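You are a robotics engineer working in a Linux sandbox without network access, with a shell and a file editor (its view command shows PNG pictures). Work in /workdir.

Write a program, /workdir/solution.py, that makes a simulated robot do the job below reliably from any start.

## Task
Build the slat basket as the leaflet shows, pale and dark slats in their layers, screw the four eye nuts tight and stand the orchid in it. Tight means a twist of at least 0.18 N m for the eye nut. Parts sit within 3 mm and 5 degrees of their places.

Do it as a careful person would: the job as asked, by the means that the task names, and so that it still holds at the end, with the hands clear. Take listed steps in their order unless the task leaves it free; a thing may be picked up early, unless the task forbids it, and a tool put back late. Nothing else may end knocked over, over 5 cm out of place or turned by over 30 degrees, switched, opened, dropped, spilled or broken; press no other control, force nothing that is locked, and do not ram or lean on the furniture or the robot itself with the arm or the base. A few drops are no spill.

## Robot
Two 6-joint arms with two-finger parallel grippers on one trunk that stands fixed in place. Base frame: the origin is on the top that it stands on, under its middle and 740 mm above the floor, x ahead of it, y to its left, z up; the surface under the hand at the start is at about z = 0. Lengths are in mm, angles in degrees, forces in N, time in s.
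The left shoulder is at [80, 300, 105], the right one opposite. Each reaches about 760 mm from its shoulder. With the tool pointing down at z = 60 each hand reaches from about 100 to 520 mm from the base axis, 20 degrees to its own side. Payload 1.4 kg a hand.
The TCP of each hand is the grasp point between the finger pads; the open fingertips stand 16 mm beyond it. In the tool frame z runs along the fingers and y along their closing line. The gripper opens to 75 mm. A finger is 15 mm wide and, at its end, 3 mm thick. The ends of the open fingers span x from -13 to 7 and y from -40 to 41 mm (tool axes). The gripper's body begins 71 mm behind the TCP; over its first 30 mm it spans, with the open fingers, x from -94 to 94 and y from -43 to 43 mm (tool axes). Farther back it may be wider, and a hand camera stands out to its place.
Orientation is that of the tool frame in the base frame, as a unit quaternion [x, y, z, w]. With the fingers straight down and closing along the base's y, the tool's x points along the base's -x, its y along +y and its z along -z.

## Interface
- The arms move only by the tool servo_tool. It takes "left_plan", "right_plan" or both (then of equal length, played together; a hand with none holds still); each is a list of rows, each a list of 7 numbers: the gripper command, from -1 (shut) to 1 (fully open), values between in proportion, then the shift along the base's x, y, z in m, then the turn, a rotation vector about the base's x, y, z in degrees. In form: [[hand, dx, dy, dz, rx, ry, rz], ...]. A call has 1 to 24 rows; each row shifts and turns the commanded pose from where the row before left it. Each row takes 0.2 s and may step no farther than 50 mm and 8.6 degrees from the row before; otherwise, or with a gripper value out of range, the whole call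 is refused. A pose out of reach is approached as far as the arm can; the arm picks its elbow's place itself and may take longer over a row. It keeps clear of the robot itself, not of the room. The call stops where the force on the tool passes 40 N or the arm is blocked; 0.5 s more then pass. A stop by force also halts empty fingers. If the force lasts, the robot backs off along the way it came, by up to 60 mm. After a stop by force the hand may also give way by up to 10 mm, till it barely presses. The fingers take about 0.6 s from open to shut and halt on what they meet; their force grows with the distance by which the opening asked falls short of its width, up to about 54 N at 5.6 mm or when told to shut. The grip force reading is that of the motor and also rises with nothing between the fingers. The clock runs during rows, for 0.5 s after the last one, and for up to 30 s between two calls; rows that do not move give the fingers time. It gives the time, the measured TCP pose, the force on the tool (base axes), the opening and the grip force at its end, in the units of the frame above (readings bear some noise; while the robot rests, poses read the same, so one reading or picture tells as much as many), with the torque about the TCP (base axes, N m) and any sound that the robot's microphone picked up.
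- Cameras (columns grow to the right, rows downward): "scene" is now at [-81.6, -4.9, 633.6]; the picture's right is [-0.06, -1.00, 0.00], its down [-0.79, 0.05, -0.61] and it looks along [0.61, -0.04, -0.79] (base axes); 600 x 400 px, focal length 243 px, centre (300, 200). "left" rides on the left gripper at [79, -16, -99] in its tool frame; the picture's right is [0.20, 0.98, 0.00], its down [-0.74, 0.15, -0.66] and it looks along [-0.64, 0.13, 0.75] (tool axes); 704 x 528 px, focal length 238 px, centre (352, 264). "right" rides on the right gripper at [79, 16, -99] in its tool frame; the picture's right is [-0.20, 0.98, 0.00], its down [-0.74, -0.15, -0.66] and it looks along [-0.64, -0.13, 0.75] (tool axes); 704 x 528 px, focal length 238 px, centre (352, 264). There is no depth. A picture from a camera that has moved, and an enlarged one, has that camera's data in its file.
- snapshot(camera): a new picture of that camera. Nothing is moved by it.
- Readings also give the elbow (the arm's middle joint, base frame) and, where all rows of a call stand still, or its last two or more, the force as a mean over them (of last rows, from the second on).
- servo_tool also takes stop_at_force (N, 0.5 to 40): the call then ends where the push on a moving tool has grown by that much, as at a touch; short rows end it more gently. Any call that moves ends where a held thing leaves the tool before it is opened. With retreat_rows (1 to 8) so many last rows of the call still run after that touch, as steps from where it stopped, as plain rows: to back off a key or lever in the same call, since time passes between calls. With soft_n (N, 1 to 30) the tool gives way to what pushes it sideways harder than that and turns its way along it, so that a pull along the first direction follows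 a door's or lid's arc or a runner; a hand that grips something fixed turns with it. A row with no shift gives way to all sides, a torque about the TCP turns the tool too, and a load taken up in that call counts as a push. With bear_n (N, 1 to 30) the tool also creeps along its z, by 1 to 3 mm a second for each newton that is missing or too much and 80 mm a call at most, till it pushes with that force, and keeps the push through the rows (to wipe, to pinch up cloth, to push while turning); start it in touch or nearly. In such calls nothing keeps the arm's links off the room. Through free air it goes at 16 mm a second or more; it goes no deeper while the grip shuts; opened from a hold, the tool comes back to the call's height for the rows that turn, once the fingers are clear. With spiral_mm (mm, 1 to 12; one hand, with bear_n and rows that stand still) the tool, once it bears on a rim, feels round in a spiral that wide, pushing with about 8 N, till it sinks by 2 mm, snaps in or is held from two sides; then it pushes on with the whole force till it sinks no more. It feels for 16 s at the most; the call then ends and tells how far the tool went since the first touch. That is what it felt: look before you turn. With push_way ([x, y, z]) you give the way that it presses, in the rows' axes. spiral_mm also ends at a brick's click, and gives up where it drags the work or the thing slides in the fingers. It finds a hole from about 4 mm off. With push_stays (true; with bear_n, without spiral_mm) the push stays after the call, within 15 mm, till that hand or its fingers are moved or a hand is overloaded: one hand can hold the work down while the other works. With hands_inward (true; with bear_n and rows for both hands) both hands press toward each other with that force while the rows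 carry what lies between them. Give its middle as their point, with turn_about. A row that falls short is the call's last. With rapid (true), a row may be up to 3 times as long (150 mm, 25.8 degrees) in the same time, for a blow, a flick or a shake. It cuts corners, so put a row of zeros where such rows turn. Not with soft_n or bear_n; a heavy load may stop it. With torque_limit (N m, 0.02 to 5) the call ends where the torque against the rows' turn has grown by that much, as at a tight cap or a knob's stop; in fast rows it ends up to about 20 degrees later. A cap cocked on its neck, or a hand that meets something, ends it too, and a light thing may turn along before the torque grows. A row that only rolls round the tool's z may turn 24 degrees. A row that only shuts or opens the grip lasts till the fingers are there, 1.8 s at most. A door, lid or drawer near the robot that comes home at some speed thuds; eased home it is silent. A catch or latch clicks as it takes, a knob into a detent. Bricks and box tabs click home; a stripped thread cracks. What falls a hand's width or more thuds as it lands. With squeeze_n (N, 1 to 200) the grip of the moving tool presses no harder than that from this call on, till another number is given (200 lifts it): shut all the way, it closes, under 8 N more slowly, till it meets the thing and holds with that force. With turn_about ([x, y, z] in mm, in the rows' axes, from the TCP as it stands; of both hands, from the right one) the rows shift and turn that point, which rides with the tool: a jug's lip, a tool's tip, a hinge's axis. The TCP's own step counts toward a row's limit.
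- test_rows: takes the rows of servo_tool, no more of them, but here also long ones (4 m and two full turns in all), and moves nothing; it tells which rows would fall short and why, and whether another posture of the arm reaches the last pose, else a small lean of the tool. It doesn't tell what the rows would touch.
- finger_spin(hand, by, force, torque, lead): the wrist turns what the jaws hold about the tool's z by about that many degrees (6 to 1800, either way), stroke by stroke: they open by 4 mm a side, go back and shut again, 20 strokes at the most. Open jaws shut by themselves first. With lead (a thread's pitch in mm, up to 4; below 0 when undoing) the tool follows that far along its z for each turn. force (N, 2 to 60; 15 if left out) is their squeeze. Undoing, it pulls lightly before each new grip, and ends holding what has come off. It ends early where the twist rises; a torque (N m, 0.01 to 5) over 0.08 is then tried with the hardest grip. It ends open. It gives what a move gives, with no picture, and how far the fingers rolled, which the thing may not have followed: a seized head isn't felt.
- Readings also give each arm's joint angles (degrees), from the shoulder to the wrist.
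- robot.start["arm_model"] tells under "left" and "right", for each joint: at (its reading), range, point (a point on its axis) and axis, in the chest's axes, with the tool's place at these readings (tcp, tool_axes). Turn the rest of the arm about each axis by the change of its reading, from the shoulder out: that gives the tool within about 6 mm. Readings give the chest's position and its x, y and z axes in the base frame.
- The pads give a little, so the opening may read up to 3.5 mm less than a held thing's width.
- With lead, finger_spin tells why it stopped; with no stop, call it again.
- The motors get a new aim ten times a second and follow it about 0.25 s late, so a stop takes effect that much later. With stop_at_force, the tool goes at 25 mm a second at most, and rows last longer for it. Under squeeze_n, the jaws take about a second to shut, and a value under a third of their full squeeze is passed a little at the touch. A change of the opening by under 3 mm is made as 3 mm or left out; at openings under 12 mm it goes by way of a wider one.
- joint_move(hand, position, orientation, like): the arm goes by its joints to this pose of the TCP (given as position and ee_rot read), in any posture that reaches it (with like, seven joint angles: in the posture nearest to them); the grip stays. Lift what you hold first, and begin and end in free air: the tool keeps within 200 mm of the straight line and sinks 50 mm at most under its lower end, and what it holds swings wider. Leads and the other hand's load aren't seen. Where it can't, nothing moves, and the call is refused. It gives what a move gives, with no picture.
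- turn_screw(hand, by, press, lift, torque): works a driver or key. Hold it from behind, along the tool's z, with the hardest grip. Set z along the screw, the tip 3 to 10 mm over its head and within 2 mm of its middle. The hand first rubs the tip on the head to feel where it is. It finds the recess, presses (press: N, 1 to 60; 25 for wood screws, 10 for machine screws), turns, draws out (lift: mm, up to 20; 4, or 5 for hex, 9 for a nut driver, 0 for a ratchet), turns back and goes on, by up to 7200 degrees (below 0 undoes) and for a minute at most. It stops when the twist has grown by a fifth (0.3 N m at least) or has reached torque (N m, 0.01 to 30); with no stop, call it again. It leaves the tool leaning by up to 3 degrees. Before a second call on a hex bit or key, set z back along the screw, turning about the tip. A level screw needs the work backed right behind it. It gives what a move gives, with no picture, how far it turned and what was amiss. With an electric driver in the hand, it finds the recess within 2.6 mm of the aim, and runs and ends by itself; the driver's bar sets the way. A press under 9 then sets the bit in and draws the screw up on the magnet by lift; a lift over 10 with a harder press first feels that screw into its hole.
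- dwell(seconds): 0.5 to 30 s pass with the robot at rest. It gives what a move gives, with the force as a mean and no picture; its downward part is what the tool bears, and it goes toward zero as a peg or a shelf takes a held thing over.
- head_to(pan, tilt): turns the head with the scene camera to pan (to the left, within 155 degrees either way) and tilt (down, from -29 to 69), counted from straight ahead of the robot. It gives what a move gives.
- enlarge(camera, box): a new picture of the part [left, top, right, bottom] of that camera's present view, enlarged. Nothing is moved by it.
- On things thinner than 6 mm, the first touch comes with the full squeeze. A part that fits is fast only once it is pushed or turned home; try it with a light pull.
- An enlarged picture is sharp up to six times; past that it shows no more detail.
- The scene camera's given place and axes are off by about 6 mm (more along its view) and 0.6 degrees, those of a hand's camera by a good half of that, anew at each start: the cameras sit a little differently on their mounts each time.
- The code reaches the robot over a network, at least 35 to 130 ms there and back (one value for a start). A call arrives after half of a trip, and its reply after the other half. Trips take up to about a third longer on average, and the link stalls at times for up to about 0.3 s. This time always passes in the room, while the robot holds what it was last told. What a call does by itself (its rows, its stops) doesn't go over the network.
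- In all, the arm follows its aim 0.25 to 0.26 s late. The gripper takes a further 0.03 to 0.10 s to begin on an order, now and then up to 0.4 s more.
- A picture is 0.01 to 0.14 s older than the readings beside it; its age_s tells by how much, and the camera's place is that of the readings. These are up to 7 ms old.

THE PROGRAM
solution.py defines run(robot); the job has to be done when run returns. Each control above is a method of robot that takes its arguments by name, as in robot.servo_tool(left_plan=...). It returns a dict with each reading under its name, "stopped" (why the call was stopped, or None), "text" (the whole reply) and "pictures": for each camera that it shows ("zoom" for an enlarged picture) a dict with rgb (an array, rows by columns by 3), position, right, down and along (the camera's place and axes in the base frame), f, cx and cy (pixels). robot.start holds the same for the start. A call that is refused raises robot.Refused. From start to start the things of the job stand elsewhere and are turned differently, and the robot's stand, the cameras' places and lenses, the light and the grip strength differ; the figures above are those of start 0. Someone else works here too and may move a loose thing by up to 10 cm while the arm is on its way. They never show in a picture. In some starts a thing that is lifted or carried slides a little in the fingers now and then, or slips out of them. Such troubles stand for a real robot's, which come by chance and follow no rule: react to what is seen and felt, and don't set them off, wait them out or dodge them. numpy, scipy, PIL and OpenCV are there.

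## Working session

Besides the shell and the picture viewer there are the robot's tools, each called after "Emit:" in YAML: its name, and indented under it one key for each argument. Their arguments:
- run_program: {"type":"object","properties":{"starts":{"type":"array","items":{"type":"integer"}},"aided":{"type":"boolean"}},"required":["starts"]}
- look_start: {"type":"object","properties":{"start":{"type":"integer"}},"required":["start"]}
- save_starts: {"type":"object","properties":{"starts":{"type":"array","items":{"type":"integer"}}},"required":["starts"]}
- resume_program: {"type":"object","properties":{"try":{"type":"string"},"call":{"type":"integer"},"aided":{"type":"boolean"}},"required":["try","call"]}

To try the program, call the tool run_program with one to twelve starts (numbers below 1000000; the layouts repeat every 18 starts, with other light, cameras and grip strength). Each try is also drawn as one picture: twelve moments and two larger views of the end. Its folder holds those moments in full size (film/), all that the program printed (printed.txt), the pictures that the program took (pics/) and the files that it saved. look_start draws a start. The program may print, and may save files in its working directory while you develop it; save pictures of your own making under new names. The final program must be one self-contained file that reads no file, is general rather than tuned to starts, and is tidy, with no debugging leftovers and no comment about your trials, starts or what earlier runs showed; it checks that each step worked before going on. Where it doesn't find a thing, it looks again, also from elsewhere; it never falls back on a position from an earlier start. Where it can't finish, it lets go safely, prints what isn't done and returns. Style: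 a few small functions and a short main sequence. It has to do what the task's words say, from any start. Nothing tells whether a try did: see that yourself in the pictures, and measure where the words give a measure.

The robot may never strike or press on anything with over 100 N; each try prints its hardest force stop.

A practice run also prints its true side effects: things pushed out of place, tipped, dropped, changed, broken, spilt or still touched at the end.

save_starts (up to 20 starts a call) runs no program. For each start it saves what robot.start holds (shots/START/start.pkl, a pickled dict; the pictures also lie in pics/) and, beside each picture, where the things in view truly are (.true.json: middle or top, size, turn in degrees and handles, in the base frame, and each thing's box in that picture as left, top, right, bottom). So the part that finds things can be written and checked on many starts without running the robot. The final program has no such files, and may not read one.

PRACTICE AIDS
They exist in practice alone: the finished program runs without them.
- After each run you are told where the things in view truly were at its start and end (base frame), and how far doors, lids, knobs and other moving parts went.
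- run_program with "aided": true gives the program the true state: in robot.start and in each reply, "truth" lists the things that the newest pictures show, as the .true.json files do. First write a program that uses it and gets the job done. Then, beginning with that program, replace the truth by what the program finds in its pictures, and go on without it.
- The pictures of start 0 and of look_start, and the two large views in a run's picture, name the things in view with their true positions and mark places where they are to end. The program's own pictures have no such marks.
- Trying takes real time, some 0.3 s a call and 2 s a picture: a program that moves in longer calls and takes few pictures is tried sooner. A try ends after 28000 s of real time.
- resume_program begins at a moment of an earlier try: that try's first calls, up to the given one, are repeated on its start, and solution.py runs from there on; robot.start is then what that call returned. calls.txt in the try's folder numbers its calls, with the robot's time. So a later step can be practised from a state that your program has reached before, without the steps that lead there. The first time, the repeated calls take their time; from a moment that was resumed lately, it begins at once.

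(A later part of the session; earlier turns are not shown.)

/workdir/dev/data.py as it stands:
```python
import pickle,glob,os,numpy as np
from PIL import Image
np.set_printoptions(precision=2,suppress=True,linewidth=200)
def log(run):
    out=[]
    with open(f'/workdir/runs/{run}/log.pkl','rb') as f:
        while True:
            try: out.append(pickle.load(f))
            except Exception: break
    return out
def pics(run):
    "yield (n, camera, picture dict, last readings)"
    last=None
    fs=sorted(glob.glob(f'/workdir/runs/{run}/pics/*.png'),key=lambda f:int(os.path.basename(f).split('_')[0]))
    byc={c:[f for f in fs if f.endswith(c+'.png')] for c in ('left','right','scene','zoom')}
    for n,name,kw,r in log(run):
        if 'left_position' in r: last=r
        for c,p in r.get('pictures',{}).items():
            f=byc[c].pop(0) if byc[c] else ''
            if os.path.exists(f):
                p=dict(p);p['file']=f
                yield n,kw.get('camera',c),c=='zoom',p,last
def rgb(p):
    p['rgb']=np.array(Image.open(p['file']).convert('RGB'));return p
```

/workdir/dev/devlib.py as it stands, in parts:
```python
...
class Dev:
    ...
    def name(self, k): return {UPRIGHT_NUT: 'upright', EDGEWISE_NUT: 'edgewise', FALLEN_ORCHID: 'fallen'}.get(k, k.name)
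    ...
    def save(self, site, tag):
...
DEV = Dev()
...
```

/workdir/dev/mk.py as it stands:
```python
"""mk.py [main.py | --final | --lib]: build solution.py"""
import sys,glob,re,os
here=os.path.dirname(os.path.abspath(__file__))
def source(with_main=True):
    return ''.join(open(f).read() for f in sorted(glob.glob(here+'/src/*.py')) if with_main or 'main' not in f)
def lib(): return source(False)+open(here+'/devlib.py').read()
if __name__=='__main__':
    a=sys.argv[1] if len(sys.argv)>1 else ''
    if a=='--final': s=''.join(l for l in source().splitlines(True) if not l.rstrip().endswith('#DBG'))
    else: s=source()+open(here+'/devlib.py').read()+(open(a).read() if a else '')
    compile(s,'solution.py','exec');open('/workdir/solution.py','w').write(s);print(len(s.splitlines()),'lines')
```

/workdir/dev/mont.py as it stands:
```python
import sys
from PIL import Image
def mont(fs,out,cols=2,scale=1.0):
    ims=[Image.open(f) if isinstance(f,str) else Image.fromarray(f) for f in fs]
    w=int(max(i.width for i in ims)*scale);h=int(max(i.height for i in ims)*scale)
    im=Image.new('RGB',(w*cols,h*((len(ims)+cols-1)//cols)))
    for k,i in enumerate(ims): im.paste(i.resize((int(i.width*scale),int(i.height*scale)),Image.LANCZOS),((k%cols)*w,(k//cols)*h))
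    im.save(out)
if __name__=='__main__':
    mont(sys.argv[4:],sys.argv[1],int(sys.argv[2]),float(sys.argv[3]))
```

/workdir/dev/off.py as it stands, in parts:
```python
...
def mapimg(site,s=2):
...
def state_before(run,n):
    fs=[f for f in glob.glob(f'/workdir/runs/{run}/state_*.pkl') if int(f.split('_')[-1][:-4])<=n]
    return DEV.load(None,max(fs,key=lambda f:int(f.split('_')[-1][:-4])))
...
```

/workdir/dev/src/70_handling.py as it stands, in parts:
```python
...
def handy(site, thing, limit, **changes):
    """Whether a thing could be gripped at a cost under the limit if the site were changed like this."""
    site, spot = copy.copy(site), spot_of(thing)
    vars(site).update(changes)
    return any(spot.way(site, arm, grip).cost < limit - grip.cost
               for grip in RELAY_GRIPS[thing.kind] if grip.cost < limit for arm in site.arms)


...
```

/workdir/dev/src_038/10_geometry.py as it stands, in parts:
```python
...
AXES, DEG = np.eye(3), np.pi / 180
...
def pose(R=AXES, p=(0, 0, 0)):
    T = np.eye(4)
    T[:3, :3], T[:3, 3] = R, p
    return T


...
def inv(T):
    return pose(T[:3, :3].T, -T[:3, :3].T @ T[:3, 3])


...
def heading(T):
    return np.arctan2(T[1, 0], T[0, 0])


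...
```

```bash
cd /workdir/dev; cat src/80_basket.py src/82_nuts.py src/85_orchid.py src/90_main.py; cat devlib.py
```

```text
# ---------------------------------------------------------------- the slats

LAYERS = (PALE, PALE, DARK, DARK, PALE, PALE, DARK)
SEARCH = np.r_[np.zeros((2, 2)), grid((2.2, -2.2), [0]), grid([0], (2, -2)), grid((2.2, -2.2), (2, -2)), circle(4.5, 0, 8)[:, :2]]


def slat_places():
    """The slats' kinds and poses in the jig's frame, from the bottom up."""
    for layer, tone in enumerate(LAYERS):
        for side in (1, -1):
            yield SLATS[tone], level(0, 0, FLOOR_TOP + PITCH_OF_LAYERS * (layer - 0.5), -layer % 2 * np.pi / 2) @ shift(y=-side * ROD_PLACE)


FINISHED = [*slat_places(), *((UPRIGHT_NUT, shift(*rod) @ level(0, 0, 17, a)) for rod in RODS for a in (0, np.pi / 2))]


def make_room(site):
    """Move out what the basket is going to wall in, as far as it can be gripped by now."""
    def stays_free(thing):
        return handy(site, thing, 3.5, built=FINISHED, things=[])

    for thing in [t for t in site.things if apart(t.pose, site.jig) < 280 and t.failures < 4 and not t.stays_free]:
        thing.stays_free = stays_free(thing)
        if thing in site.things and not thing.stays_free:
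            move = move_away(site, thing, stays_free, 7 + len(site.built))
            say("walled in", thing.kind.name, thing.pose[:2, 3], move and (move.arm.hand, move.cost, move.target.pose[:2, 3], move.grip.width))  #DBG
            if move:
                shift_aside(site, move)


def sight_basket(site, arm):
    """Where the basket stands for this arm in its present posture; it has some play in the jig."""
    view = arm.look()
    site.hide_robot(view, arm)
    if arm.held:
        view.hide(apply(arm.where() @ arm.held[1], arm.held[0].skin), 3)
    upright, leaning = (Fit(view, site.jig, site.jig_edges, spread(4, turns), (14, 10, 6, 4, 3, 2))
                        for turns in ([0.25, 0.25, 0.6], 1.5))
    jig = leaning if leaning.share > upright.share + 0.1 else upright
    basket = Fit(view, jig.pose, site.basket_edges, spread([1.5, 1.5, 0.3], [0.1, 0.1, 0.6]), (4, 3, 2))
    say(" sight", jig.share, jig.count, twist(inv(site.jig) @ jig.pose) / [1, 1, 1, DEG, DEG, DEG], basket.share, basket.count, twist(inv(jig.pose) @ basket.pose) / [1, 1, 1, DEG, DEG, DEG])  #DBG
    if max(jig.share, basket.share) < 0.2:
        raise Mishap("the basket does not show in its place")
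    return site.jig if jig.share < 0.5 else jig.pose if basket.share < 0.5 else basket.pose


def thread_slat(site, arm, place):
    """Bring the held slat's holes onto the rods. Gives the tool's pose for the slat in its place."""
    def tool(height):
        return sighted @ shift(z=height + SLAT[5] - place[2, 3]) @ inv(seat)

    seat, sighted = arm.held[1], sight_basket(site, arm) @ place
    arm.arrive(tool(ROD_TOP + 6), 2.0, apply(seat, HOLES), 2)
    for aside in SEARCH:
        seat, sighted = arm.held[1], sight_basket(site, arm) @ place @ shift(*aside)
        arm.arrive(tool(ROD_TOP + 5), 1.0, apply(seat, HOLES), 5)
        arm.straight(tool(ROD_TOP - 14), 1.5)
        lag = arm.where()[2, 3] - tool(ROD_TOP - 14)[2, 3]
        say(" probe", aside, lag, arm.value("contact_force"), (apply(arm.where() @ seat, HOLES) - apply(tool(ROD_TOP - 14) @ seat, HOLES)).ravel())  #DBG
        measure_held(arm)
        if lag < 5 and turned(seat, arm.held[1]) < 4 * DEG:
            return tool(place[2, 3] - SLAT[5])
        arm.straight(tool(ROD_TOP + 9), 4.0)
        measure_held(arm)
    raise Mishap("a slat would not go onto the rods")


def lay_slat(site, kind, place):
    make_room(site)
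    spot = Spot(kind, site.jig @ place, rise=ROD_TOP + SLAT[5] + 16 - place[2, 3], slant=0, drop=30)
    move = fetch(site, kind, [spot])
    arm, way = move.arm, move.give
    drop = way.end[2, 3] - (spot.pose @ way.turn @ move.grip.tool)[2, 3]
    carry(site, move)
    seated = shift(z=drop) @ thread_slat(site, arm, place @ way.turn)
    if seated[2, 3] < arm.where()[2, 3]:
        arm.straight(seated, 5.0, stop_at_force=20)
    say(" down", drop, arm.where()[:3, 3] - seated[:3, 3], arm.value("contact_force"))  #DBG
    if arm.where()[2, 3] > seated[2, 3] + 9:
        raise Mishap("a slat stuck on its way down the rods")
    site.built.append((kind, place))
    let_go(arm, move.grip.opening, shift(z=way.top[2, 3] - seated[2, 3]) @ seated)


# ---------------------------------------------------------------- the eye nuts

STROKE, PITCH, WIDE = 90.0, 1.0, 42.0  # degrees a stroke, mm a turn, and the opening that swings clear of the ring
RESISTS, TIGHT, AMPLY_TIGHT = 0.12, 0.32, 0.45  # N m beyond the reading of a free nut; the ring's edges slip at the last
FEELING = np.r_[np.zeros((1, 3)), circle(1.8, 0, 6), np.zeros((1, 3)), circle(3.4, 0, 10), circle(1.8, 0, 5), circle(5, 0, 14)]


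class RodTop(Spot):
    """A nut's place on top of a rod, about which the hand has to swing to and fro."""

    def __init__(self, T):
        super().__init__(UPRIGHT_NUT, shift(*T[:3, 3]) @ UPRIGHT_NUT.rest)

    def ways(self, site, arm, grip):
        for aside in (0, -10, 10, -20, 20):
            turn = level(0, 0, 0, (azimuth_of(arm, self.pose[:3, 3]) + aside + STROKE / 2) * DEG)
            end = self.pose @ turn @ grip.tool
            swing = [self.pose @ turn @ level(0, 0, -10, -angle * DEG) @ grip.tool for angle in range(0, 101, 20)]
            cost = abs(aside) / 30 + strain(min(arm.leeway(arm.ik(T)) for T in (*swing, shift(z=20) @ end)), 14, 2)
            if cost < np.inf:
                cost += strain(min(self.clearance(site, arm, T, WIDE) for T in swing), 12, 3)
                yield Way(cost, turn, shift(z=20) @ end, end)


def feel_onto(site, arm, rod, turn):
    """Touch the rod's tip with the held nut here and there, till it sinks over the tip. Gives the nut's pose then.

    The first touch is wide of the hole. Where the nut slides out between the fingers, later ones end higher."""
    def touch(aside):
        over = shift(*apply(sight_basket(site, arm), rod) + aside) @ UPRIGHT_NUT.rest @ turn @ inv(seat)
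        arm.arrive(shift(z=6) @ over, 0.6, foot, 5)
        arm.straight(shift(z=-10) @ over, 1.5)
        arm.follow([arm.ik(over @ seat @ level(0, 0, -11, angle * DEG) @ inv(seat)) for angle in (4, -4, 0)], 10)
        say("  touch", aside, apply(arm.where(), foot) - apply(over, foot), arm.value("contact_force"))  #DBG
        return apply(arm.where(), foot)[0, 2]

    seat = arm.held[1]
    foot = apply(seat, [[0, 0, NUT_FOOT]])
    on_tip = touch(apply(turn, [0, 5.5, 0]))
    for aside in FEELING:
        arm.straight(shift(z=14) @ arm.where(), 4.0)
        height = touch(apply(turn, aside))
        if 2.6 < on_tip - height < 5.2:
            measure_held(arm)
            return shift(*(arm.where() @ arm.held[1])[:3, 3]) @ turn
        on_tip = max(on_tip, height)
    raise Mishap("an eye nut would not go onto its rod")


class Wrench:
    """A hand that turns a nut clockwise by strokes. angle is the hand's within a stroke, total the nut's."""

    def __init__(self, arm, grip, start):
        self.arm, self.grip, self.start = arm, grip, start
        self.angle = self.total = 0.0
        self.quarters, self.idle, self.seated = 0, [], False

    def tool(self, angle, press=0.0):
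        return self.start @ level(0, 0, -PITCH * self.total / 360 - press, -angle * DEG) @ self.grip.tool

    def swing(self, angle, press=0.0, **options):
        angles = np.linspace(self.angle, angle, int(abs(angle - self.angle) / 7.5) + 2)[1:]
        self.angle = angle
        joints = [self.arm.motor_joints(self.arm.ik(self.tool(each, press))) for each in angles]
        return self.arm.play(joints + joints[-1:], **options)

    def reached(self):
        """The angle that the hand has really got to."""
        return -heading(inv(self.start) @ self.arm.where() @ inv(self.grip.tool)) / DEG

    def twist(self):
        return self.arm.value("ft_torque")[2] - np.median(self.idle or [0.07])

    def tighten(self):
        """Go on by small steps to the stroke's end, or till the nut is tight. Tells whether it is."""
        on_edges, twists = self.quarters % 2, [0.0, 0.0, 0.0]
        while np.mean(twists[-3:]) < (TIGHT if on_edges else AMPLY_TIGHT) and self.angle < STROKE + 8:
            self.swing(self.angle + 5)
            twists.append(self.twist())
            say("   step", self.angle, self.reached(), self.twist(), self.arm.value("contact_force"), self.arm.value("ft_torque"), float(self.arm.value("width")), self.arm.reply.get("sound"))  #DBG
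            if on_edges and self.arm.value("width") < 25.8 and max(twists) > 2 * RESISTS:
                return True
        return np.mean(twists[-3:]) >= TIGHT

    def stroke(self):
        """Turn the nut as far as the hand goes; the first stroke presses it into the thread. Tells whether it is tight."""
        begin, stop = self.angle, self.swing(STROKE, 4.0 * (self.quarters == 0), torque_limit=2 * RESISTS)
        say("  stroke", self.quarters, begin, self.reached(), self.arm.where()[:3, 3] - self.tool(self.reached())[:3, 3], self.arm.value("contact_force"), self.arm.value("ft_torque"), float(self.arm.value("width")), bool(stop))  #DBG
        self.seated = bool(stop) or self.twist() > RESISTS
        if stop:
            self.angle = self.reached()
        if not self.seated:
            self.idle.append(self.arm.value("ft_torque")[2])
        tight = self.seated and self.tighten()
        self.angle = self.reached()
        self.total += self.angle - begin
        return tight

    def regrip(self):
        """Let go, swing a quarter turn back and take hold again, by turns on the ring's edges and on its faces.

        A nut that resists has lagged behind the fingers."""
        self.arm.set_jaws(WIDE, rows=1)
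        self.swing(self.angle - STROKE - 5 * self.seated)
        self.arm.make_up(0.4)
        self.quarters += 1
        if abs(self.arm.set_jaws(0.0, rows=1) - (5.4, 27.0)[self.quarters % 2]) > 3:
            raise Mishap("the hand lost its hold on an eye nut")

    def nut(self):
        return self.tool(self.angle) @ inv(self.grip.tool) @ level(0, 0, 0, self.quarters * np.pi / 2)


def fit_nut(site, rod):
    move = fetch(site, UPRIGHT_NUT, [RodTop(site.jig @ shift(*rod))])
    arm = move.arm
    carry(site, move)
    if (move.grip.tool @ arm.held[1])[2, 3] < -6:
        raise Mishap("an eye nut has slid out too far to be turned")
    wrench = Wrench(arm, move.grip, feel_onto(site, arm, rod, move.give.turn))
    arm.held = None
    while not wrench.stroke():
        if wrench.quarters > 40:
            raise Mishap("an eye nut does not come tight")
        wrench.regrip()
    say(" tight", wrench.total, wrench.twist())  #DBG
    site.built.append((UPRIGHT_NUT, inv(site.jig) @ wrench.nut()))
    arm.aim = arm.read()
    let_go(arm, WIDE, shift(z=35) @ wrench.tool(wrench.angle))


# ---------------------------------------------------------------- the orchid

def stand_orchid(site):
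    """Stand it in the middle of the basket, if it can be done with the leaves across the floor's slats."""
    def tool(height):
        return basket @ shift(z=height) @ place @ way.turn @ inv(arm.held[1])

    move = fetch(site, ORCHID, [Spot(ORCHID, site.jig @ level(0, 0, FLOOR_TOP, yaw * DEG), rise=145, slant=0, cost=4 * (yaw != 90))
                                for yaw in (90, 60, 120, 30, 150, 0)])
    arm, way, place = move.arm, move.give, inv(site.jig) @ move.target.pose
    carry(site, move)
    basket = sight_basket(site, arm)
    arm.arrive(tool(115), 2.0, tries=2)
    arm.straight(tool(25), 6.0, stop_at_force=20)
    basket, foot = sight_basket(site, arm), apply(arm.held[1], [[0, 0, 0]])
    arm.arrive(tool(6), 0.8, foot, 5)
    arm.straight(tool(-1), 1.5)
    say(" orchid", apply(inv(basket) @ arm.where(), foot), arm.value("contact_force"))  #DBG
    let_go(arm, OPEN, tool(10) @ shift(z=-75))
    leaves_shown = ORCHID.by_leaves(arm.look(), basket @ place)[1]
    say(" stands", leaves_shown)  #DBG
    if leaves_shown < 0.25:
        raise Mishap("the orchid does not stand in the basket")
    site.built.append((ORCHID, place))


# ---------------------------------------------------------------- the job

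def get_bearings(site):
    for arm in site.arms:
        park(site, site.other(arm))
        find_jig(site, arm)
        calibrate(site, arm)
    survey(site)


def back_off(site, arm):
    """Go straight up till the hand and its load are above the rods, or away from the bench as after a pick."""
    T = arm.where()
    lowest = apply(T @ arm.held[1], corners(arm.held[0].box))[:, 2].min() if arm.held else T[2, 3] - TIP
    if site.jig is not None and np.abs(inv(site.jig) @ T)[:2, 3].max() < 115:
        goal = shift(z=max(ROD_TOP + 45 - lowest, 0)) @ T
    elif site.move and site.move.arm is arm and lowest < (ORCHID_HEIGHT if site.move.source.kind is ORCHID else 40):
        goal = site.move.source.above(T)
    else:
        return
    arm.play(arm.paced(arm.line_to(goal), 5.0))


def free_hand(site, arm):
    """Back off, and put back what the hand still holds, or look for what it has lost."""
    lost = None
    if arm.has_lost_load():
        kind, T, arm.held = arm.held[0], arm.where() @ arm.held[1], None
        lost = Thing(kind, level(*T[:2, 3], 0, heading(T @ inv(kind.rest))) @ kind.rest, 0.0)
        site.things.append(lost)
    if not arm.held and arm.opening == 0:
        arm.set_jaws(max(site.move.grip.opening, arm.value("width") + 14))
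    back_off(site, arm)
    if arm.held:
        put_down(site, site.move, site.move.source, site.move.take)
    elif lost:
        refresh(site, arm.look(), lost.pose[:2, 3])


def free_hands(site):
    for arm in sorted(site.arms, key=lambda arm: not arm.held):
        free_hand(site, arm)


def recover(site, tried):
    """Free the hands, note the move that gave trouble, and look over the bench where something is missing."""
    free_hands(site)
    if site.move:
        site.shun(site.move.arm, site.move.take, site.move.give)
        for thing in site.things:
            thing.failures += apart(thing.pose, site.move.source.pose) < 25
    if site.bench.any() and (tried > 1 or sum(t.score >= WELL_SEEN for t in site.things) < sum(map(site.unused, STOCK))):
        survey(site, site.dice.uniform(-10, 10))


def attempt(site, step, *args):
    """Do a step, and where it goes wrong, set things right and do it again."""
    done, site.shunned = len(site.built), []
    for tried in range(6):
        try:
            if tried:
                recover(site, tried)
            return step(site, *args) if len(site.built) == done else None
        except (Mishap, site.robot.Refused) as mishap:
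            trouble = mishap
            print(f"Trouble: {trouble}")
            say("TROUBLE", trouble, traceback.format_exc()); DEV.save(site, "trouble")  #DBG
    raise Mishap(trouble)


def job():
    return [("raise the hands", raise_hands),
            ("look over the bench", get_bearings),
            *((f"lay slat {k + 1}", lay_slat, *slat) for k, slat in enumerate(slat_places())),
            *((f"screw on eye nut {k + 1}", fit_nut, rod) for k, rod in enumerate(RODS)),
            ("stand the orchid in the basket", stand_orchid)]


def stand_clear(site):
    free_hands(site)
    for arm in site.arms:
        park(site, arm)


def work(site, steps):
    try:
        while steps:
            attempt(site, *steps[0][1:])
            say("DONE", steps[0][0]); DEV.save(site, str(20 - len(steps)))  #DBG
            steps.pop(0)
    except Mishap as mishap:
        print(f"Gave up, as {mishap}. Not done: " + "; ".join(step[0] for step in steps))
    try:
        stand_clear(site)
    except (Mishap, site.robot.Refused) as mishap:
        print(f"The arms are not parked, as {mishap}")


def run(robot):
    robot = DEV.wrap(robot)  #DBG
    work(Site(robot), job())


import pickle, time as _time, os, traceback
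np.set_printoptions(precision=2, suppress=True, linewidth=200)
class Dev:
    """development recorder"""
    n = 0; pics = 0; t = 0.0; f = None
    def wrap(self, robot):
        self._r = robot; self.start = robot.start; self.Refused = robot.Refused
        self.f = open('log.pkl', 'wb'); self.put('start', {}, robot.start); self.out = open('say.txt', 'w'); self.t0 = _time.time()
        return self
    def put(self, name, kw, r):
        d = {k: v for k, v in r.items() if k != 'pictures'}
        d['pictures'] = {c: {k: v for k, v in p.items() if k != 'rgb'} for c, p in r.get('pictures', {}).items()}
        self.t = r.get('time', self.t)
        if self.f: pickle.dump((self.n, name, kw, d), self.f); self.f.flush()
    def view(self, arm, view):
        view.n = self.n
        self.put('note:view', dict(hand=arm.hand, pose=view.pose, tool=arm.where(), tint=arm.tint, width=float(arm.value('width')), margin=arm.mask_margin), {})
    def name(self, k): return {UPRIGHT_NUT: 'upright', EDGEWISE_NUT: 'edgewise', FALLEN_ORCHID: 'fallen'}.get(k, k.name)
    def note(self, name, **kw): self.put('note:' + name, kw, {})
    def tips(self, arm, bright, found):
        im = np.repeat(np.clip(bright, 0, 255)[..., None], 3, 2).astype(np.uint8)
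        for p in found: cv2.circle(im, tuple(np.round(p).astype(int).tolist()), 2, (0, 0, 255), -1)
        cv2.imwrite(f'tips_{arm.hand}.jpg', im)
    def keep(self, name, views): self.note(name, ns=[v.n for v in views], hidden=[np.packbits(v.hidden) for v in views])
    def save(self, site, tag):
        nm = self.name
        def thing(t): return (nm(t.kind), t.pose, t.score, t.failures)
        d = {k: v for k, v in site.__dict__.items() if k not in ('arms', 'calibration', 'things', 'built', 'dice', 'move', 'robot', 'shunned')}
        d['things'] = [thing(t) for t in site.things]; d['built'] = [(nm(k), T) for k, T in site.built]
        d['arms'] = [{k: (v if k != 'held' or v is None else (nm(v[0]), v[1])) for k, v in a.__dict__.items() if k != 'robot'} for a in site.arms]
        for a in d['arms']: a['reply'] = {k: v for k, v in a['reply'].items() if k != 'pictures'}; a['picture'] = dict(a['picture'], rgb=a['picture']['rgb'].shape)
        d['jig'] = site.jig; d['sights'] = [(a.hand, *r) for a, *r in site.calibration.sights]
        import gzip; pickle.dump(d, gzip.open(f'state_{tag}_{self.n}.pkl', 'wb', 1)); say('saved', tag, self.n)
    def load(self, robot, path):
        import gzip; d = pickle.load(gzip.open(path, 'rb')); kinds = {self.name(k): k for k in KINDS}
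        site = Site.__new__(Site); site.arms = []; site.robot = robot; site.move = None; site.shunned = []
        for a in d.pop('arms'):
            arm = Arm.__new__(Arm); arm.__dict__.update(dict(sent=a['aim'], parked=PARKED, held_width=0.0), **a); arm.robot = robot; arm.picture['rgb'] = np.zeros(arm.picture['rgb'], np.uint8); site.arms.append(arm)
            if arm.held: arm.held = (kinds[arm.held[0]], arm.held[1])
        by = {a.hand: a for a in site.arms}
        site.calibration = Calibration(site.arms); site.calibration.jig = d.pop('jig'); site.calibration.sights = [(by[h], *r) for h, *r in d.pop('sights')]
        site.things = []
        for k, T, s, f in d.pop('things'): site.things.append(Thing(kinds[k], T, s)); site.things[-1].failures = f
        site.built = [(kinds[k], T) for k, T in d.pop('built')]; site.dice = np.random.default_rng(1); site.__dict__.update(d)
        return site
    def __getattr__(self, name):
        if name.startswith('_') or name == 'out': raise AttributeError(name)
        fn = getattr(self._r, name)
        def call(**kw):
            self.n += 1
            r = fn(**kw); self.put(name, kw, r); return r
        return call
DEV = Dev()
def say(*a):
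    s = ' '.join(str(round(float(x), 2)) if isinstance(x, (float, np.floating)) else str(x) for x in a)
    if hasattr(DEV, 'out'): print(f'[{DEV.n} {DEV.t:.0f}s {_time.time() - DEV.t0:.0f}r]', s, file=DEV.out, flush=True)
    else: print(s)
```

```bash
cd /workdir/dev; cat t.sh; ls ../runs | tail -14; ls ../runs/038_89 2>/dev/null | head -5; d=$(ls -d ../runs/*038*89* | head -1); echo $d; grep -n "TROUBLE\|DONE\|move\|walled" $d/say.txt | cut -c1-200 | tail -60
```

```text
#!/bin/bash
# t.sh RUN START FROM TO [drop pattern]
awk -v a=$3 -v b=$4 '/^\[[0-9]+ /{n=substr($1,2)+0; if(n>=a&&n<=b) print}' /workdir/runs/$(printf %03d $((10#$1)))_start$2/say.txt | grep -Ev "${5:-arrive|settle| sight|saved|stroke.*False}" | sed 's/ [0-9]*s [0-9]*r//; s/hand out of reach, approached as far as the arm can//; s/ Traceback.*//; s/(1 is at the shoulder)//' | cut -c1-${W:-150}
037_start80
037_start83
037_start84
038_start101
038_start102
038_start73
038_start74
038_start75
038_start76
038_start77
038_start78
038_start86
038_start89
038_start90
../runs/038_start89
120:[255 474s 529r] DONE lay slat 4
122:[255 474s 529r] move dark slat right 0.35 [ 257.94 -366.9 ] [ 373.76 -169.19   56.8 ] [ 0.64 13.76] 20.0 17.2 True
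138:[276 519s 565r] DONE lay slat 5
140:[276 519s 566r] move dark slat right 0.22 [ 310.96 -304.47] [374.21 -45.19  56.8 ] [ 0.64 13.76] 19.97 17.2 True
156:[296 555s 596r] DONE lay slat 6
158:[296 555s 596r] move dark slat right 1.39 [ 306.09 -434.89] [ 435.99 -107.42   70.8 ] [-2.97 13.51] 31.98 17.2 True
174:[317 595s 630r] DONE lay slat 7
176:[317 595s 630r] move dark slat right 0.2 [ 212.26 -558.53] [ 311.99 -106.97   70.8 ] [ 0.64 13.76] 19.98 17.2 True
192:[339 643s 670r] DONE lay slat 8
194:[339 643s 674r] move pale slat right 2.89 [499.97  -3.67] [ 373.76 -169.19   84.8 ] [20.64 13.76] 21.2 17.2 True
210:[362 693s 712r] DONE lay slat 9
212:[362 693s 713r] move pale slat left 1.28 [498.66 274.39] [374.21 -45.19  84.8 ] [-2.97 13.51] 31.93 17.2 True
229:[386 739s 756r] DONE lay slat 10
231:[386 739s 763r] move pale slat left 1.11 [202.49 201.6 ] [175.44  -7.53   7.  ] [20.64 13.76] 20.01 17.2 False
242:[401 776s 785r] move pale slat right 1.26 [175.44  -7.53] [ 435.99 -107.42   98.8 ] [-2.97 13.51] 32.0 17.2 True
258:[424 821s 818r] DONE lay slat 11
260:[424 821s 820r] move pale slat left 1.81 [255.14 397.22] [ 311.99 -106.97   98.8 ] [17.03 13.51] 31.95 17.2 True
263:[429 834s 835r] move pale slat left 2.54 [238.79 391.96] [175.44  -7.53   7.  ] [ 4.21 13.25] 8.01 17.2 False
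274:[443 870s 855r] move pale slat right 0.09 [175.44  -7.53] [ 311.99 -106.97   98.8 ] [ 0.64 13.76] 20.0 17.2 True
290:[467 914s 888r] DONE lay slat 12
292:[467 914s 888r] move dark slat right 0.46 [ 422.9  -342.47] [ 373.76 -169.19  112.8 ] [ 0.64 13.76] 20.0 17.2 True
308:[489 955s 920r] DONE lay slat 13
310:[489 955s 922r] move dark slat right 1.08 [ 270.44 -235.25] [374.21 -45.19 112.8 ] [-39.36  13.76] 19.98 17.2 True
326:[510 993s 953r] DONE lay slat 14
328:[510 993s 954r] move eye nut right 0.59 [ 302.32 -508.67] [ 379.22 -309.65   25.  ] [0.   3.18] 45.0 27.0 False
338:[525 1028s 976r] move upright right 0.27 [ 379.22 -309.65] [ 311.76 -168.97  153.8 ] [-2.57 11.26] 24.0 5.4 True
388:[648 1296s 1236r] DONE screw on eye nut 1
390:[648 1296s 1239r] move eye nut right 1.88 [ 461.17 -518.38] [ 379.22 -309.65    5.3 ] [ 0.76 -1.41] 18.0 27.0 False
398:[659 1321s 1263r] move eye nut right 4.15 [ 462.96 -518.55] [ 379.22 -309.65    5.3 ] [2.65 1.97] 40.0 27.0 False
405:[669 1347s 1288r] move eye nut right 5.26 [ 465.12 -519.82] [ 379.22 -309.65    5.3 ] [ 0.06 -2.72] 10.0 27.0 False
408:[673 1368s 1310r] move eye nut right 6.06 [ 464.55 -521.22] [ 379.22 -309.65    5.3 ] [ 0.   -2.49] 10.0 27.0 False
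419:[689 1420s 1335r] move eye nut right 0.75 [ 379.22 -309.65] [ 364.24 -394.63   25.  ] [0.   3.18] 45.0 27.0 False
429:[704 1452s 1354r] move upright right 0.28 [ 364.24 -394.63] [312.21 -44.97 153.8 ] [-2.57 11.26] 24.0 5.4 True
486:[843 1761s 1688r] DONE screw on eye nut 2
488:[843 1761s 1699r] move eye nut right 5.39 [ 600.22 -498.59] [ 364.24 -394.63    5.3 ] [ 6.03 -6.68] 46.0 39.5 False
498:[859 1816s 1726r] move eye nut right 1.15 [ 364.24 -394.63] [ 349.24 -308.6    25.  ] [0.   3.18] 45.0 27.0 False
508:[873 1849s 1743r] move upright right 0.49 [ 349.24 -308.6 ] [ 435.76 -169.42  153.8 ] [-2.57 11.26] 24.0 5.4 True
558:[992 2107s 2001r] DONE screw on eye nut 3
560:[992 2107s 2010r] TROUBLE no eye nut can be gripped Traceback (most recent call last):
565:    move = fetch(site, UPRIGHT_NUT, [RodTop(site.jig @ shift(*rod))])
567:    move = plan(site, kind, targets)
573:[993 2115s 2023r] TROUBLE no eye nut can be gripped Traceback (most recent call last):
578:    move = fetch(site, UPRIGHT_NUT, [RodTop(site.jig @ shift(*rod))])
580:    move = plan(site, kind, targets)
586:[1052 2254s 2177r] move orchid right 0.88 [ 525.94 -406.5 ] [ 326.41 -472.18    0.  ] [-4.37 74.56] 30.0 50.5 False
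589:[1056 2275s 2195r] move orchid right 0.99 [ 527.25 -408.94] [ 348.04 -434.73    0.  ] [-4.31 74.56] 30.0 50.5 False
601:[1072 2317s 2224r] move eye nut right 6.73 [ 633.84 -406.64] [ 268.68 -536.31    5.3 ] [-6.03 -6.68] 46.0 39.5 False
604:[1076 2332s 2236r] TROUBLE no eye nut can be gripped Traceback (most recent call last):
609:    move = fetch(site, UPRIGHT_NUT, [RodTop(site.jig @ shift(*rod))])
611:    move = plan(site, kind, targets)
617:[1134 2472s 2387r] move eye nut right 9.88 [ 632.94 -405.05] [ 437.38 -260.16    5.3 ] [-6.03 -6.68] 46.0 39.5 False
629:[1152 2526s 2416r] move eye nut right 1.31 [ 437.38 -260.16] [ 268.68 -536.31   25.  ] [0.   3.18] 45.0 27.0 False
641:[1170 2573s 2443r] move upright right 2.59 [ 268.68 -536.31] [436.21 -45.42 153.8 ] [-3.77 11.18] 28.0 5.4 True
651:[1184 2607s 2466r] TROUBLE an eye nut has slid out too far to be turned Traceback (most recent call last):
662:[1188 2619s 2475r] TROUBLE the right arm is held up Traceback (most recent call last):
673:    put_down(site, site.move, site.move.source, site.move.take)
691:[1253 2763s 2613r] move upright right 6.23 [ 272.66 -534.64] [436.21 -45.42 153.8 ] [-5.85 10.83] 35.0 5.4 True
749:[1386 3060s 2914r] DONE screw on eye nut 4
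751:[1386 3060s 2915r] move orchid right 1.51 [ 349.13 -437.24] [ 373.99 -107.19   35.8 ] [-4.6  74.16] 34.96 50.5 True
770:[1414 3119s 2949r] DONE stand the orchid in the basket
```

```bash
cd /workdir/dev; cat off.py | head -150
```

```text
"""offline helpers"""
import sys; sys.path.insert(0,'/workdir/dev')
import mk, glob, json, time
from PIL import Image
exec(mk.lib())
from data import log, pics
from mont import mont
def R(run): return run if '_' in str(run) else os.path.basename(glob.glob(f'/workdir/runs/{int(run):03d}_*')[0])
def state(run,tag):
    fs=sorted(glob.glob(f'/workdir/runs/{run}/state_{tag}_*.pkl'),key=lambda f:int(f.split('_')[-1][:-4]))
    return DEV.load(None,fs[-1])
def each_view(run,ns=None):
    L=log(run);notes={n:kw for n,name,kw,r in L if name=='note:view'}
    for n,c,z,p,r in pics(run):
        if n in notes and (ns is None or n in ns):
            k=notes[n];p['rgb']=np.array(Image.open(p['file']).convert('RGB'));v=View(p,k['pose'],k['tint']);v.n=n;v.tool=k['tool'];v.hand=k['hand'];v.width=k['width']
            for hull in hand_hulls(k['width']): v.hide(apply(k['tool'],hull),k['margin'])
            yield v
def views(run,ns=None): return {v.n:v for v in each_view(run,ns)}
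def survey_views(run):
    K=[kw for n,name,kw,r in log(run) if name in ('note:views','note:survey')];H={n:h for k in K for n,h in zip(k['ns'],k['hidden'])}
    for v in each_view(run,H):
        v.hidden=np.unpackbits(H[v.n]).reshape(v.hidden.shape);yield v
def truth(i):
    T={}
    for f in glob.glob(f'/workdir/shots/{i%18}/pics/*.true.json'):
        for t in json.load(open(f))['things']: T[(t['name'],tuple(t['centre']))]=t
    return list(T.values())
def overlay(v,items=(),s=1,gamma=.75,hid=True):
    im=cv2.resize((255*(v.rgb/255)**gamma).astype(np.uint8),None,fx=s,fy=s,interpolation=cv2.INTER_CUBIC)
    if hid: cv2.drawContours(im,cv2.findContours(cv2.resize(v.hidden,None,fx=s,fy=s),cv2.RETR_LIST,cv2.CHAIN_APPROX_NONE)[0],-1,(0,200,255),1)
    for T,edges in items:
        X=inv(v.pose)@T;rims=edges(v,X)[0]
        for u,w in v.project(apply(X,rims[:,0])): cv2.circle(im,(int(((u+.5)*s-.5)*8),int(((w+.5)*s-.5)*8)),7,(255,0,255),-1,cv2.LINE_AA,3)
    return im
def mapimg(site,s=2):
    im=np.zeros(MAP_SIZE+(3,),np.uint8);im[site.seen>0]=(130,130,130);im[site.bare>0]=(100,120,100);im[site.bare>.3*site.seen]=(70,110,80);im[site.room[0]<0]=(200,60,60);im[site.room[1]<0]=(230,130,60)
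    out=(site.walls-MAP[...,:2]@WALL_WAYS.T).min(-1)<0;im[out]=im[out]//2+np.array([0,0,100],np.uint8)
    im=cv2.resize(im,None,fx=s,fy=s,interpolation=cv2.INTER_NEAREST)
    col={'pale slat':(255,255,0),'dark slat':(255,120,0),'eye nut':(0,255,255),'orchid':(255,0,255)}
    def box(T,b,c): cv2.polylines(im,[cv2.convexHull((((apply(T,corners(b))[:,:2]-MAP_CORNER)/CELL+.5)*s)[:,::-1].astype(np.int32))],True,c,1)
    for t in site.things: box(t.pose,t.kind.box,col[t.kind.name])
    box(site.jig,JIG_BOXES[0],(255,255,255))
    return np.ascontiguousarray(im[::-1,::-1])
def compare(site,i):
    out=[]
    for t in truth(i):
        c=[x for x in site.things if x.kind.name in t['name']]
        if not c: out.append(('MISS',t['name']));continue
        x=min(c,key=lambda x:np.linalg.norm(apply(x.pose,x.kind.box[:3])[:2]-t['centre'][:2]));out.append(np.linalg.norm(apply(x.pose,x.kind.box[:3])[:2]-t['centre'][:2]).round(1).item())
    return out
def drawnut(v,T,s=1,im=None):
    im=overlay(v,s=s) if im is None else im;ring=circle(1,0,48)[:,[0,2,1]]
    for P in (ring*14,ring*8,circle(9,-15,40),circle(9,-25,40)):
        cv2.polylines(im,[((v.spots(apply(T,P))+.5)*s*8-4).astype(np.int32)],True,(255,0,255),1,cv2.LINE_AA,3)
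    return im
def state_before(run,n):
    fs=[f for f in glob.glob(f'/workdir/runs/{run}/state_*.pkl') if int(f.split('_')[-1][:-4])<=n]
    return DEV.load(None,max(fs,key=lambda f:int(f.split('_')[-1][:-4])))
def label(im,t): cv2.putText(im,str(t),(5,22),0,.7,(255,255,0),2); return im
import re
def said(run):
    for l in open(f'/workdir/runs/{run}/say.txt'):
        m=re.match(r'\[(\d+) \S+ \S+\] (.*)',l)
        if m: yield int(m[1]),m[2]
def nums(s): return [float(x) for x in re.findall(r'-?\d+\.?\d*(?:e-?\d+)?',s)]
def vec(s): return [np.array(nums(x)) for x in re.findall(r'\[([^\[\]]*)\]',s)]
def carries(run):
    "per held slat: kind, nominal seat, measured seat, call of measure, [(call of sight, jig twist, basket twist)], probes, target"
    out=[];cur=None
    for n,l in said(run):
        if l.startswith('move'):
            mv=l;cur=None
        if l.startswith(' held') and 'slat' in mv and mv.endswith('True'):
            xz=vec(mv)[2]
            tilt=nums(mv.split(']')[-1])[0]
            g=min(GRIPS[SLATS[PALE]],key=lambda g:np.abs(g.tool[[0,2],3]-xz).sum()+.01*g.cost)
            cur=dict(kind=SLATS[PALE if 'pale' in mv else DARK],nominal=inv(g.tool),n=n,sights=[],probes=[],target=vec(mv)[1],hand=mv.split()[3],share=nums(l)[0])
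            cur['seat']=cur['nominal']@(nudge(vec(l)[0]*[1,1,1,DEG,DEG,DEG]) if cur['share']>.4 else np.eye(4));out.append(cur)
        if cur and l.startswith(' sight'): cur['sights'].append((n,*[v*[1,1,1,DEG,DEG,DEG] for v in vec(l)]))
        if cur and l.startswith(' probe'): cur['probes'].append((n,vec(l)[0],nums(l.split(']')[1])[0]))
        if l.startswith((' down','TROUBLE')): cur=None
    return out
def show(m): return m and f"{DEV.name(m.source.kind)} {m.arm.hand} cost {m.cost:.1f} ({m.take.cost:.1f},{m.give.cost:.1f}) {m.source.pose[:2,3].round()} -> {DEV.name(m.target.kind)} {m.target.pose[:3,3].round()} w {m.grip.width} tilt {np.arccos(-m.take.end[2,2])/DEG:.0f}/{np.arccos(-m.give.end[2,2])/DEG:.0f}"
def dry(site,kind,targets,n=5):
    for _ in range(n):
        t=time.time()
        try: m=plan(site,kind,targets)
        except Mishap as e: print('  MISHAP',e,round(time.time()-t)); return False
        print('  ',round(time.time()-t),'s',show(m),flush=True)
        if m.target in targets: return True
        site.things.remove(m.source.thing); site.things.append(Thing(m.target.kind,m.target.pose))
def orchid_targets(site): return [Spot(ORCHID, site.jig @ level(0, 0, FLOOR_TOP, yaw * DEG), rise=145, slant=0, cost=4 * (yaw != 90)) for yaw in (90, 60, 120, 30, 150, 0)]
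def replay(run,site,arm,a,b):
    "commanded tool poses (true joints) of each row in the calls a..b, starting from the reading before"
    last=None
    for n,name,kw,r in log(run):
        if name=='servo_tool' and a<=n<=b and arm.hand+'_plan' in kw:
            arm.reply=last; T=arm.read()
            for k,row in enumerate(kw[arm.hand+'_plan']):
                T=pose(Rot.from_rotvec(np.array(row[4:])*DEG).as_matrix()@T[:3,:3],T[:3,3]+1000*np.array(row[1:4]))
                yield n,k,arm.true_joints(ik(arm.hand,T))
        if 'left_position' in r: last=r
def truths(run):
    for n,name,kw,r in log(run):
        if r.get('truth'): yield n,r['truth']
def track(run,word,tol=6):
    last=None
    for n,tr in truths(run):
        for t in (tr['things'] if isinstance(tr,dict) else tr):
            if word in t['name']:
                if last is None or np.linalg.norm(np.subtract(t['centre'],last))>tol: print(n,np.round(t['centre']),t.get('turn'),end=' | '); last=t['centre']
    print()
```

```bash
cd /workdir/dev; cat > /tmp/a.py <<'E'
import sys; sys.path.insert(0,'/workdir/dev')
from off import *
site=state_before('038_start89',992)
for t in site.things: print(DEV.name(t.kind),t.pose[:3,3].round(),round(heading(t.pose@inv(t.kind.rest))/DEG),t.score,t.failures)
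nut=[t for t in site.things if 'nut' in t.kind.name][0]
for lim in (8,10,12,14,18): print(lim,handy(site,nut,lim),handy(site,nut,lim,things=[nut]))
s2=state_before('038_start89',1056+20)
for t in s2.things: print(DEV.name(t.kind),t.pose[:3,3].round(),round(heading(t.pose@inv(t.kind.rest))/DEG),t.score,t.failures)
Image.fromarray(np.hstack([mapimg(site),mapimg(s2)])[:, :]).save('/tmp/m.png')
E
python3 /tmp/a.py; W=220 ./t.sh 38 89 992 1190
```

```text
eye nut [ 636. -404.    5.] -37 0.71888834 0
orchid [ 526. -406.    0.] 136 0.9833363233780374 0
8 False False
10 False False
12 False False
14 False False
18 False False
eye nut [ 636. -403.    5.] -38 0.71888834 0.5
orchid [ 348. -435.    0.] -26 0.55 0
[992] DONE screw on eye nut 3
[992] TROUBLE no eye nut can be gripped
[993] TROUBLE no eye nut can be gripped
[1052] move orchid right 0.88 [ 525.94 -406.5 ] [ 326.41 -472.18    0.  ] [-4.37 74.56] 30.0 50.5 False
[1056]   seen [('orchid', [527.0, -409.0], 0.91), ('eye nut', [634.0, -407.0], 0.69)]
[1056]  confirm True 0.98 [ 1.32 -2.44 -0.17] -0.02
[1056] move orchid right 0.99 [ 527.25 -408.94] [ 348.04 -434.73    0.  ] [-4.31 74.56] 30.0 50.5 False
[1059]   seen [('orchid', [527.0, -409.0], 0.92)]
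[1059]  confirm True 0.98 [ 0.07 -0.14  0.05] 0.03
[1064]  pick right [-0.18  0.01  0.01] 50.9
[1066]  held 0.81 48 [ 2.94 -6.38 -0.96 -4.01 -0.29  0.05]
[1072] move eye nut right 6.73 [ 633.84 -406.64] [ 268.68 -536.31    5.3 ] [-6.03 -6.68] 46.0 39.5 False
[1076]   seen [('eye nut', [636.0, -403.0], 0.71)]
[1076]  confirm True 0.72 [2.16 4.06 0.  ] 5.3
[1076] TROUBLE no eye nut can be gripped
[1134] move eye nut right 9.88 [ 632.94 -405.05] [ 437.38 -260.16    5.3 ] [-6.03 -6.68] 46.0 39.5 False
[1137]   seen [('eye nut', [635.0, -406.0], 0.7)]
[1137]  confirm True 0.72 [ 2.03 -1.21  0.  ] 5.3
[1142]  pick right [ 0.14  0.06 -0.94] 39.9
[1143] RESYNC 10.39 1.2
[1152] move eye nut right 1.31 [ 437.38 -260.16] [ 268.68 -536.31   25.  ] [0.   3.18] 45.0 27.0 False
[1156]   seen [('eye nut', [435.0, -259.0], 0.73)]
[1156]  confirm True 0.73 [-2.79  0.77  0.  ] 5.3
[1161]  pick right [-0.1  -0.45  0.96] 27.0
[1170] move upright right 2.59 [ 268.68 -536.31] [436.21 -45.42 153.8 ] [-3.77 11.18] 28.0 5.4 True
[1174]   seen [('orchid', [349.0, -437.0], 0.73), ('upright', [270.0, -533.0], 0.7)]
[1174]  confirm True 0.7 [1.74 3.02 0.  ] 25.0
[1179]  pick right [ 0.45 -0.37  0.59] 5.3
[1181]  held 0.96 72 [ 0.65 -0.05 -0.07 -0.67 -0.05 -0.02]
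[1184]  held 0.83 72 [ 0.27  0.34 -5.56  0.53 -1.37 -0.01]
[1184] TROUBLE an eye nut has slid out too far to be turned
[1185] RESYNC 27.21 6.8
[1188] TROUBLE the right arm is held up
[1189] RESYNC 22.34 5.66
```

```bash
cd /workdir/dev; grep -n "orchid" ../runs/038_start76/say.txt | cut -c1-220 | tail -12
```

```text
599:[1032 2051s 2001r] move orchid right 1.23 [ 559.12 -594.7 ] [ 356.97 -393.52    0.  ] [-5.36 73.53] 42.03 50.5 False
600:[1036 2066s 2007r]   seen [('orchid', [561.0, -596.0], 0.91)]
625:[1073 2149s 2058r]   seen [('orchid', [356.0, -394.0], 0.87), ('eye nut', [292.0, -508.0], 0.75)]
688:[1209 2442s 2398r] move orchid right 4.15 [ 355.56 -394.16] [ 372.66 -201.4    35.8 ] [-4.37 74.56] 30.06 50.5 True
689:[1213 2452s 2403r]   seen [('orchid', [355.0, -394.0], 0.99)]
703:[1230 2485s 2429r]  orchid [[ 0.74  0.19 37.7 ]] [0.5 0.1 0.1]
705:[1233 2490s 2432r] DONE stand the orchid in the basket
```

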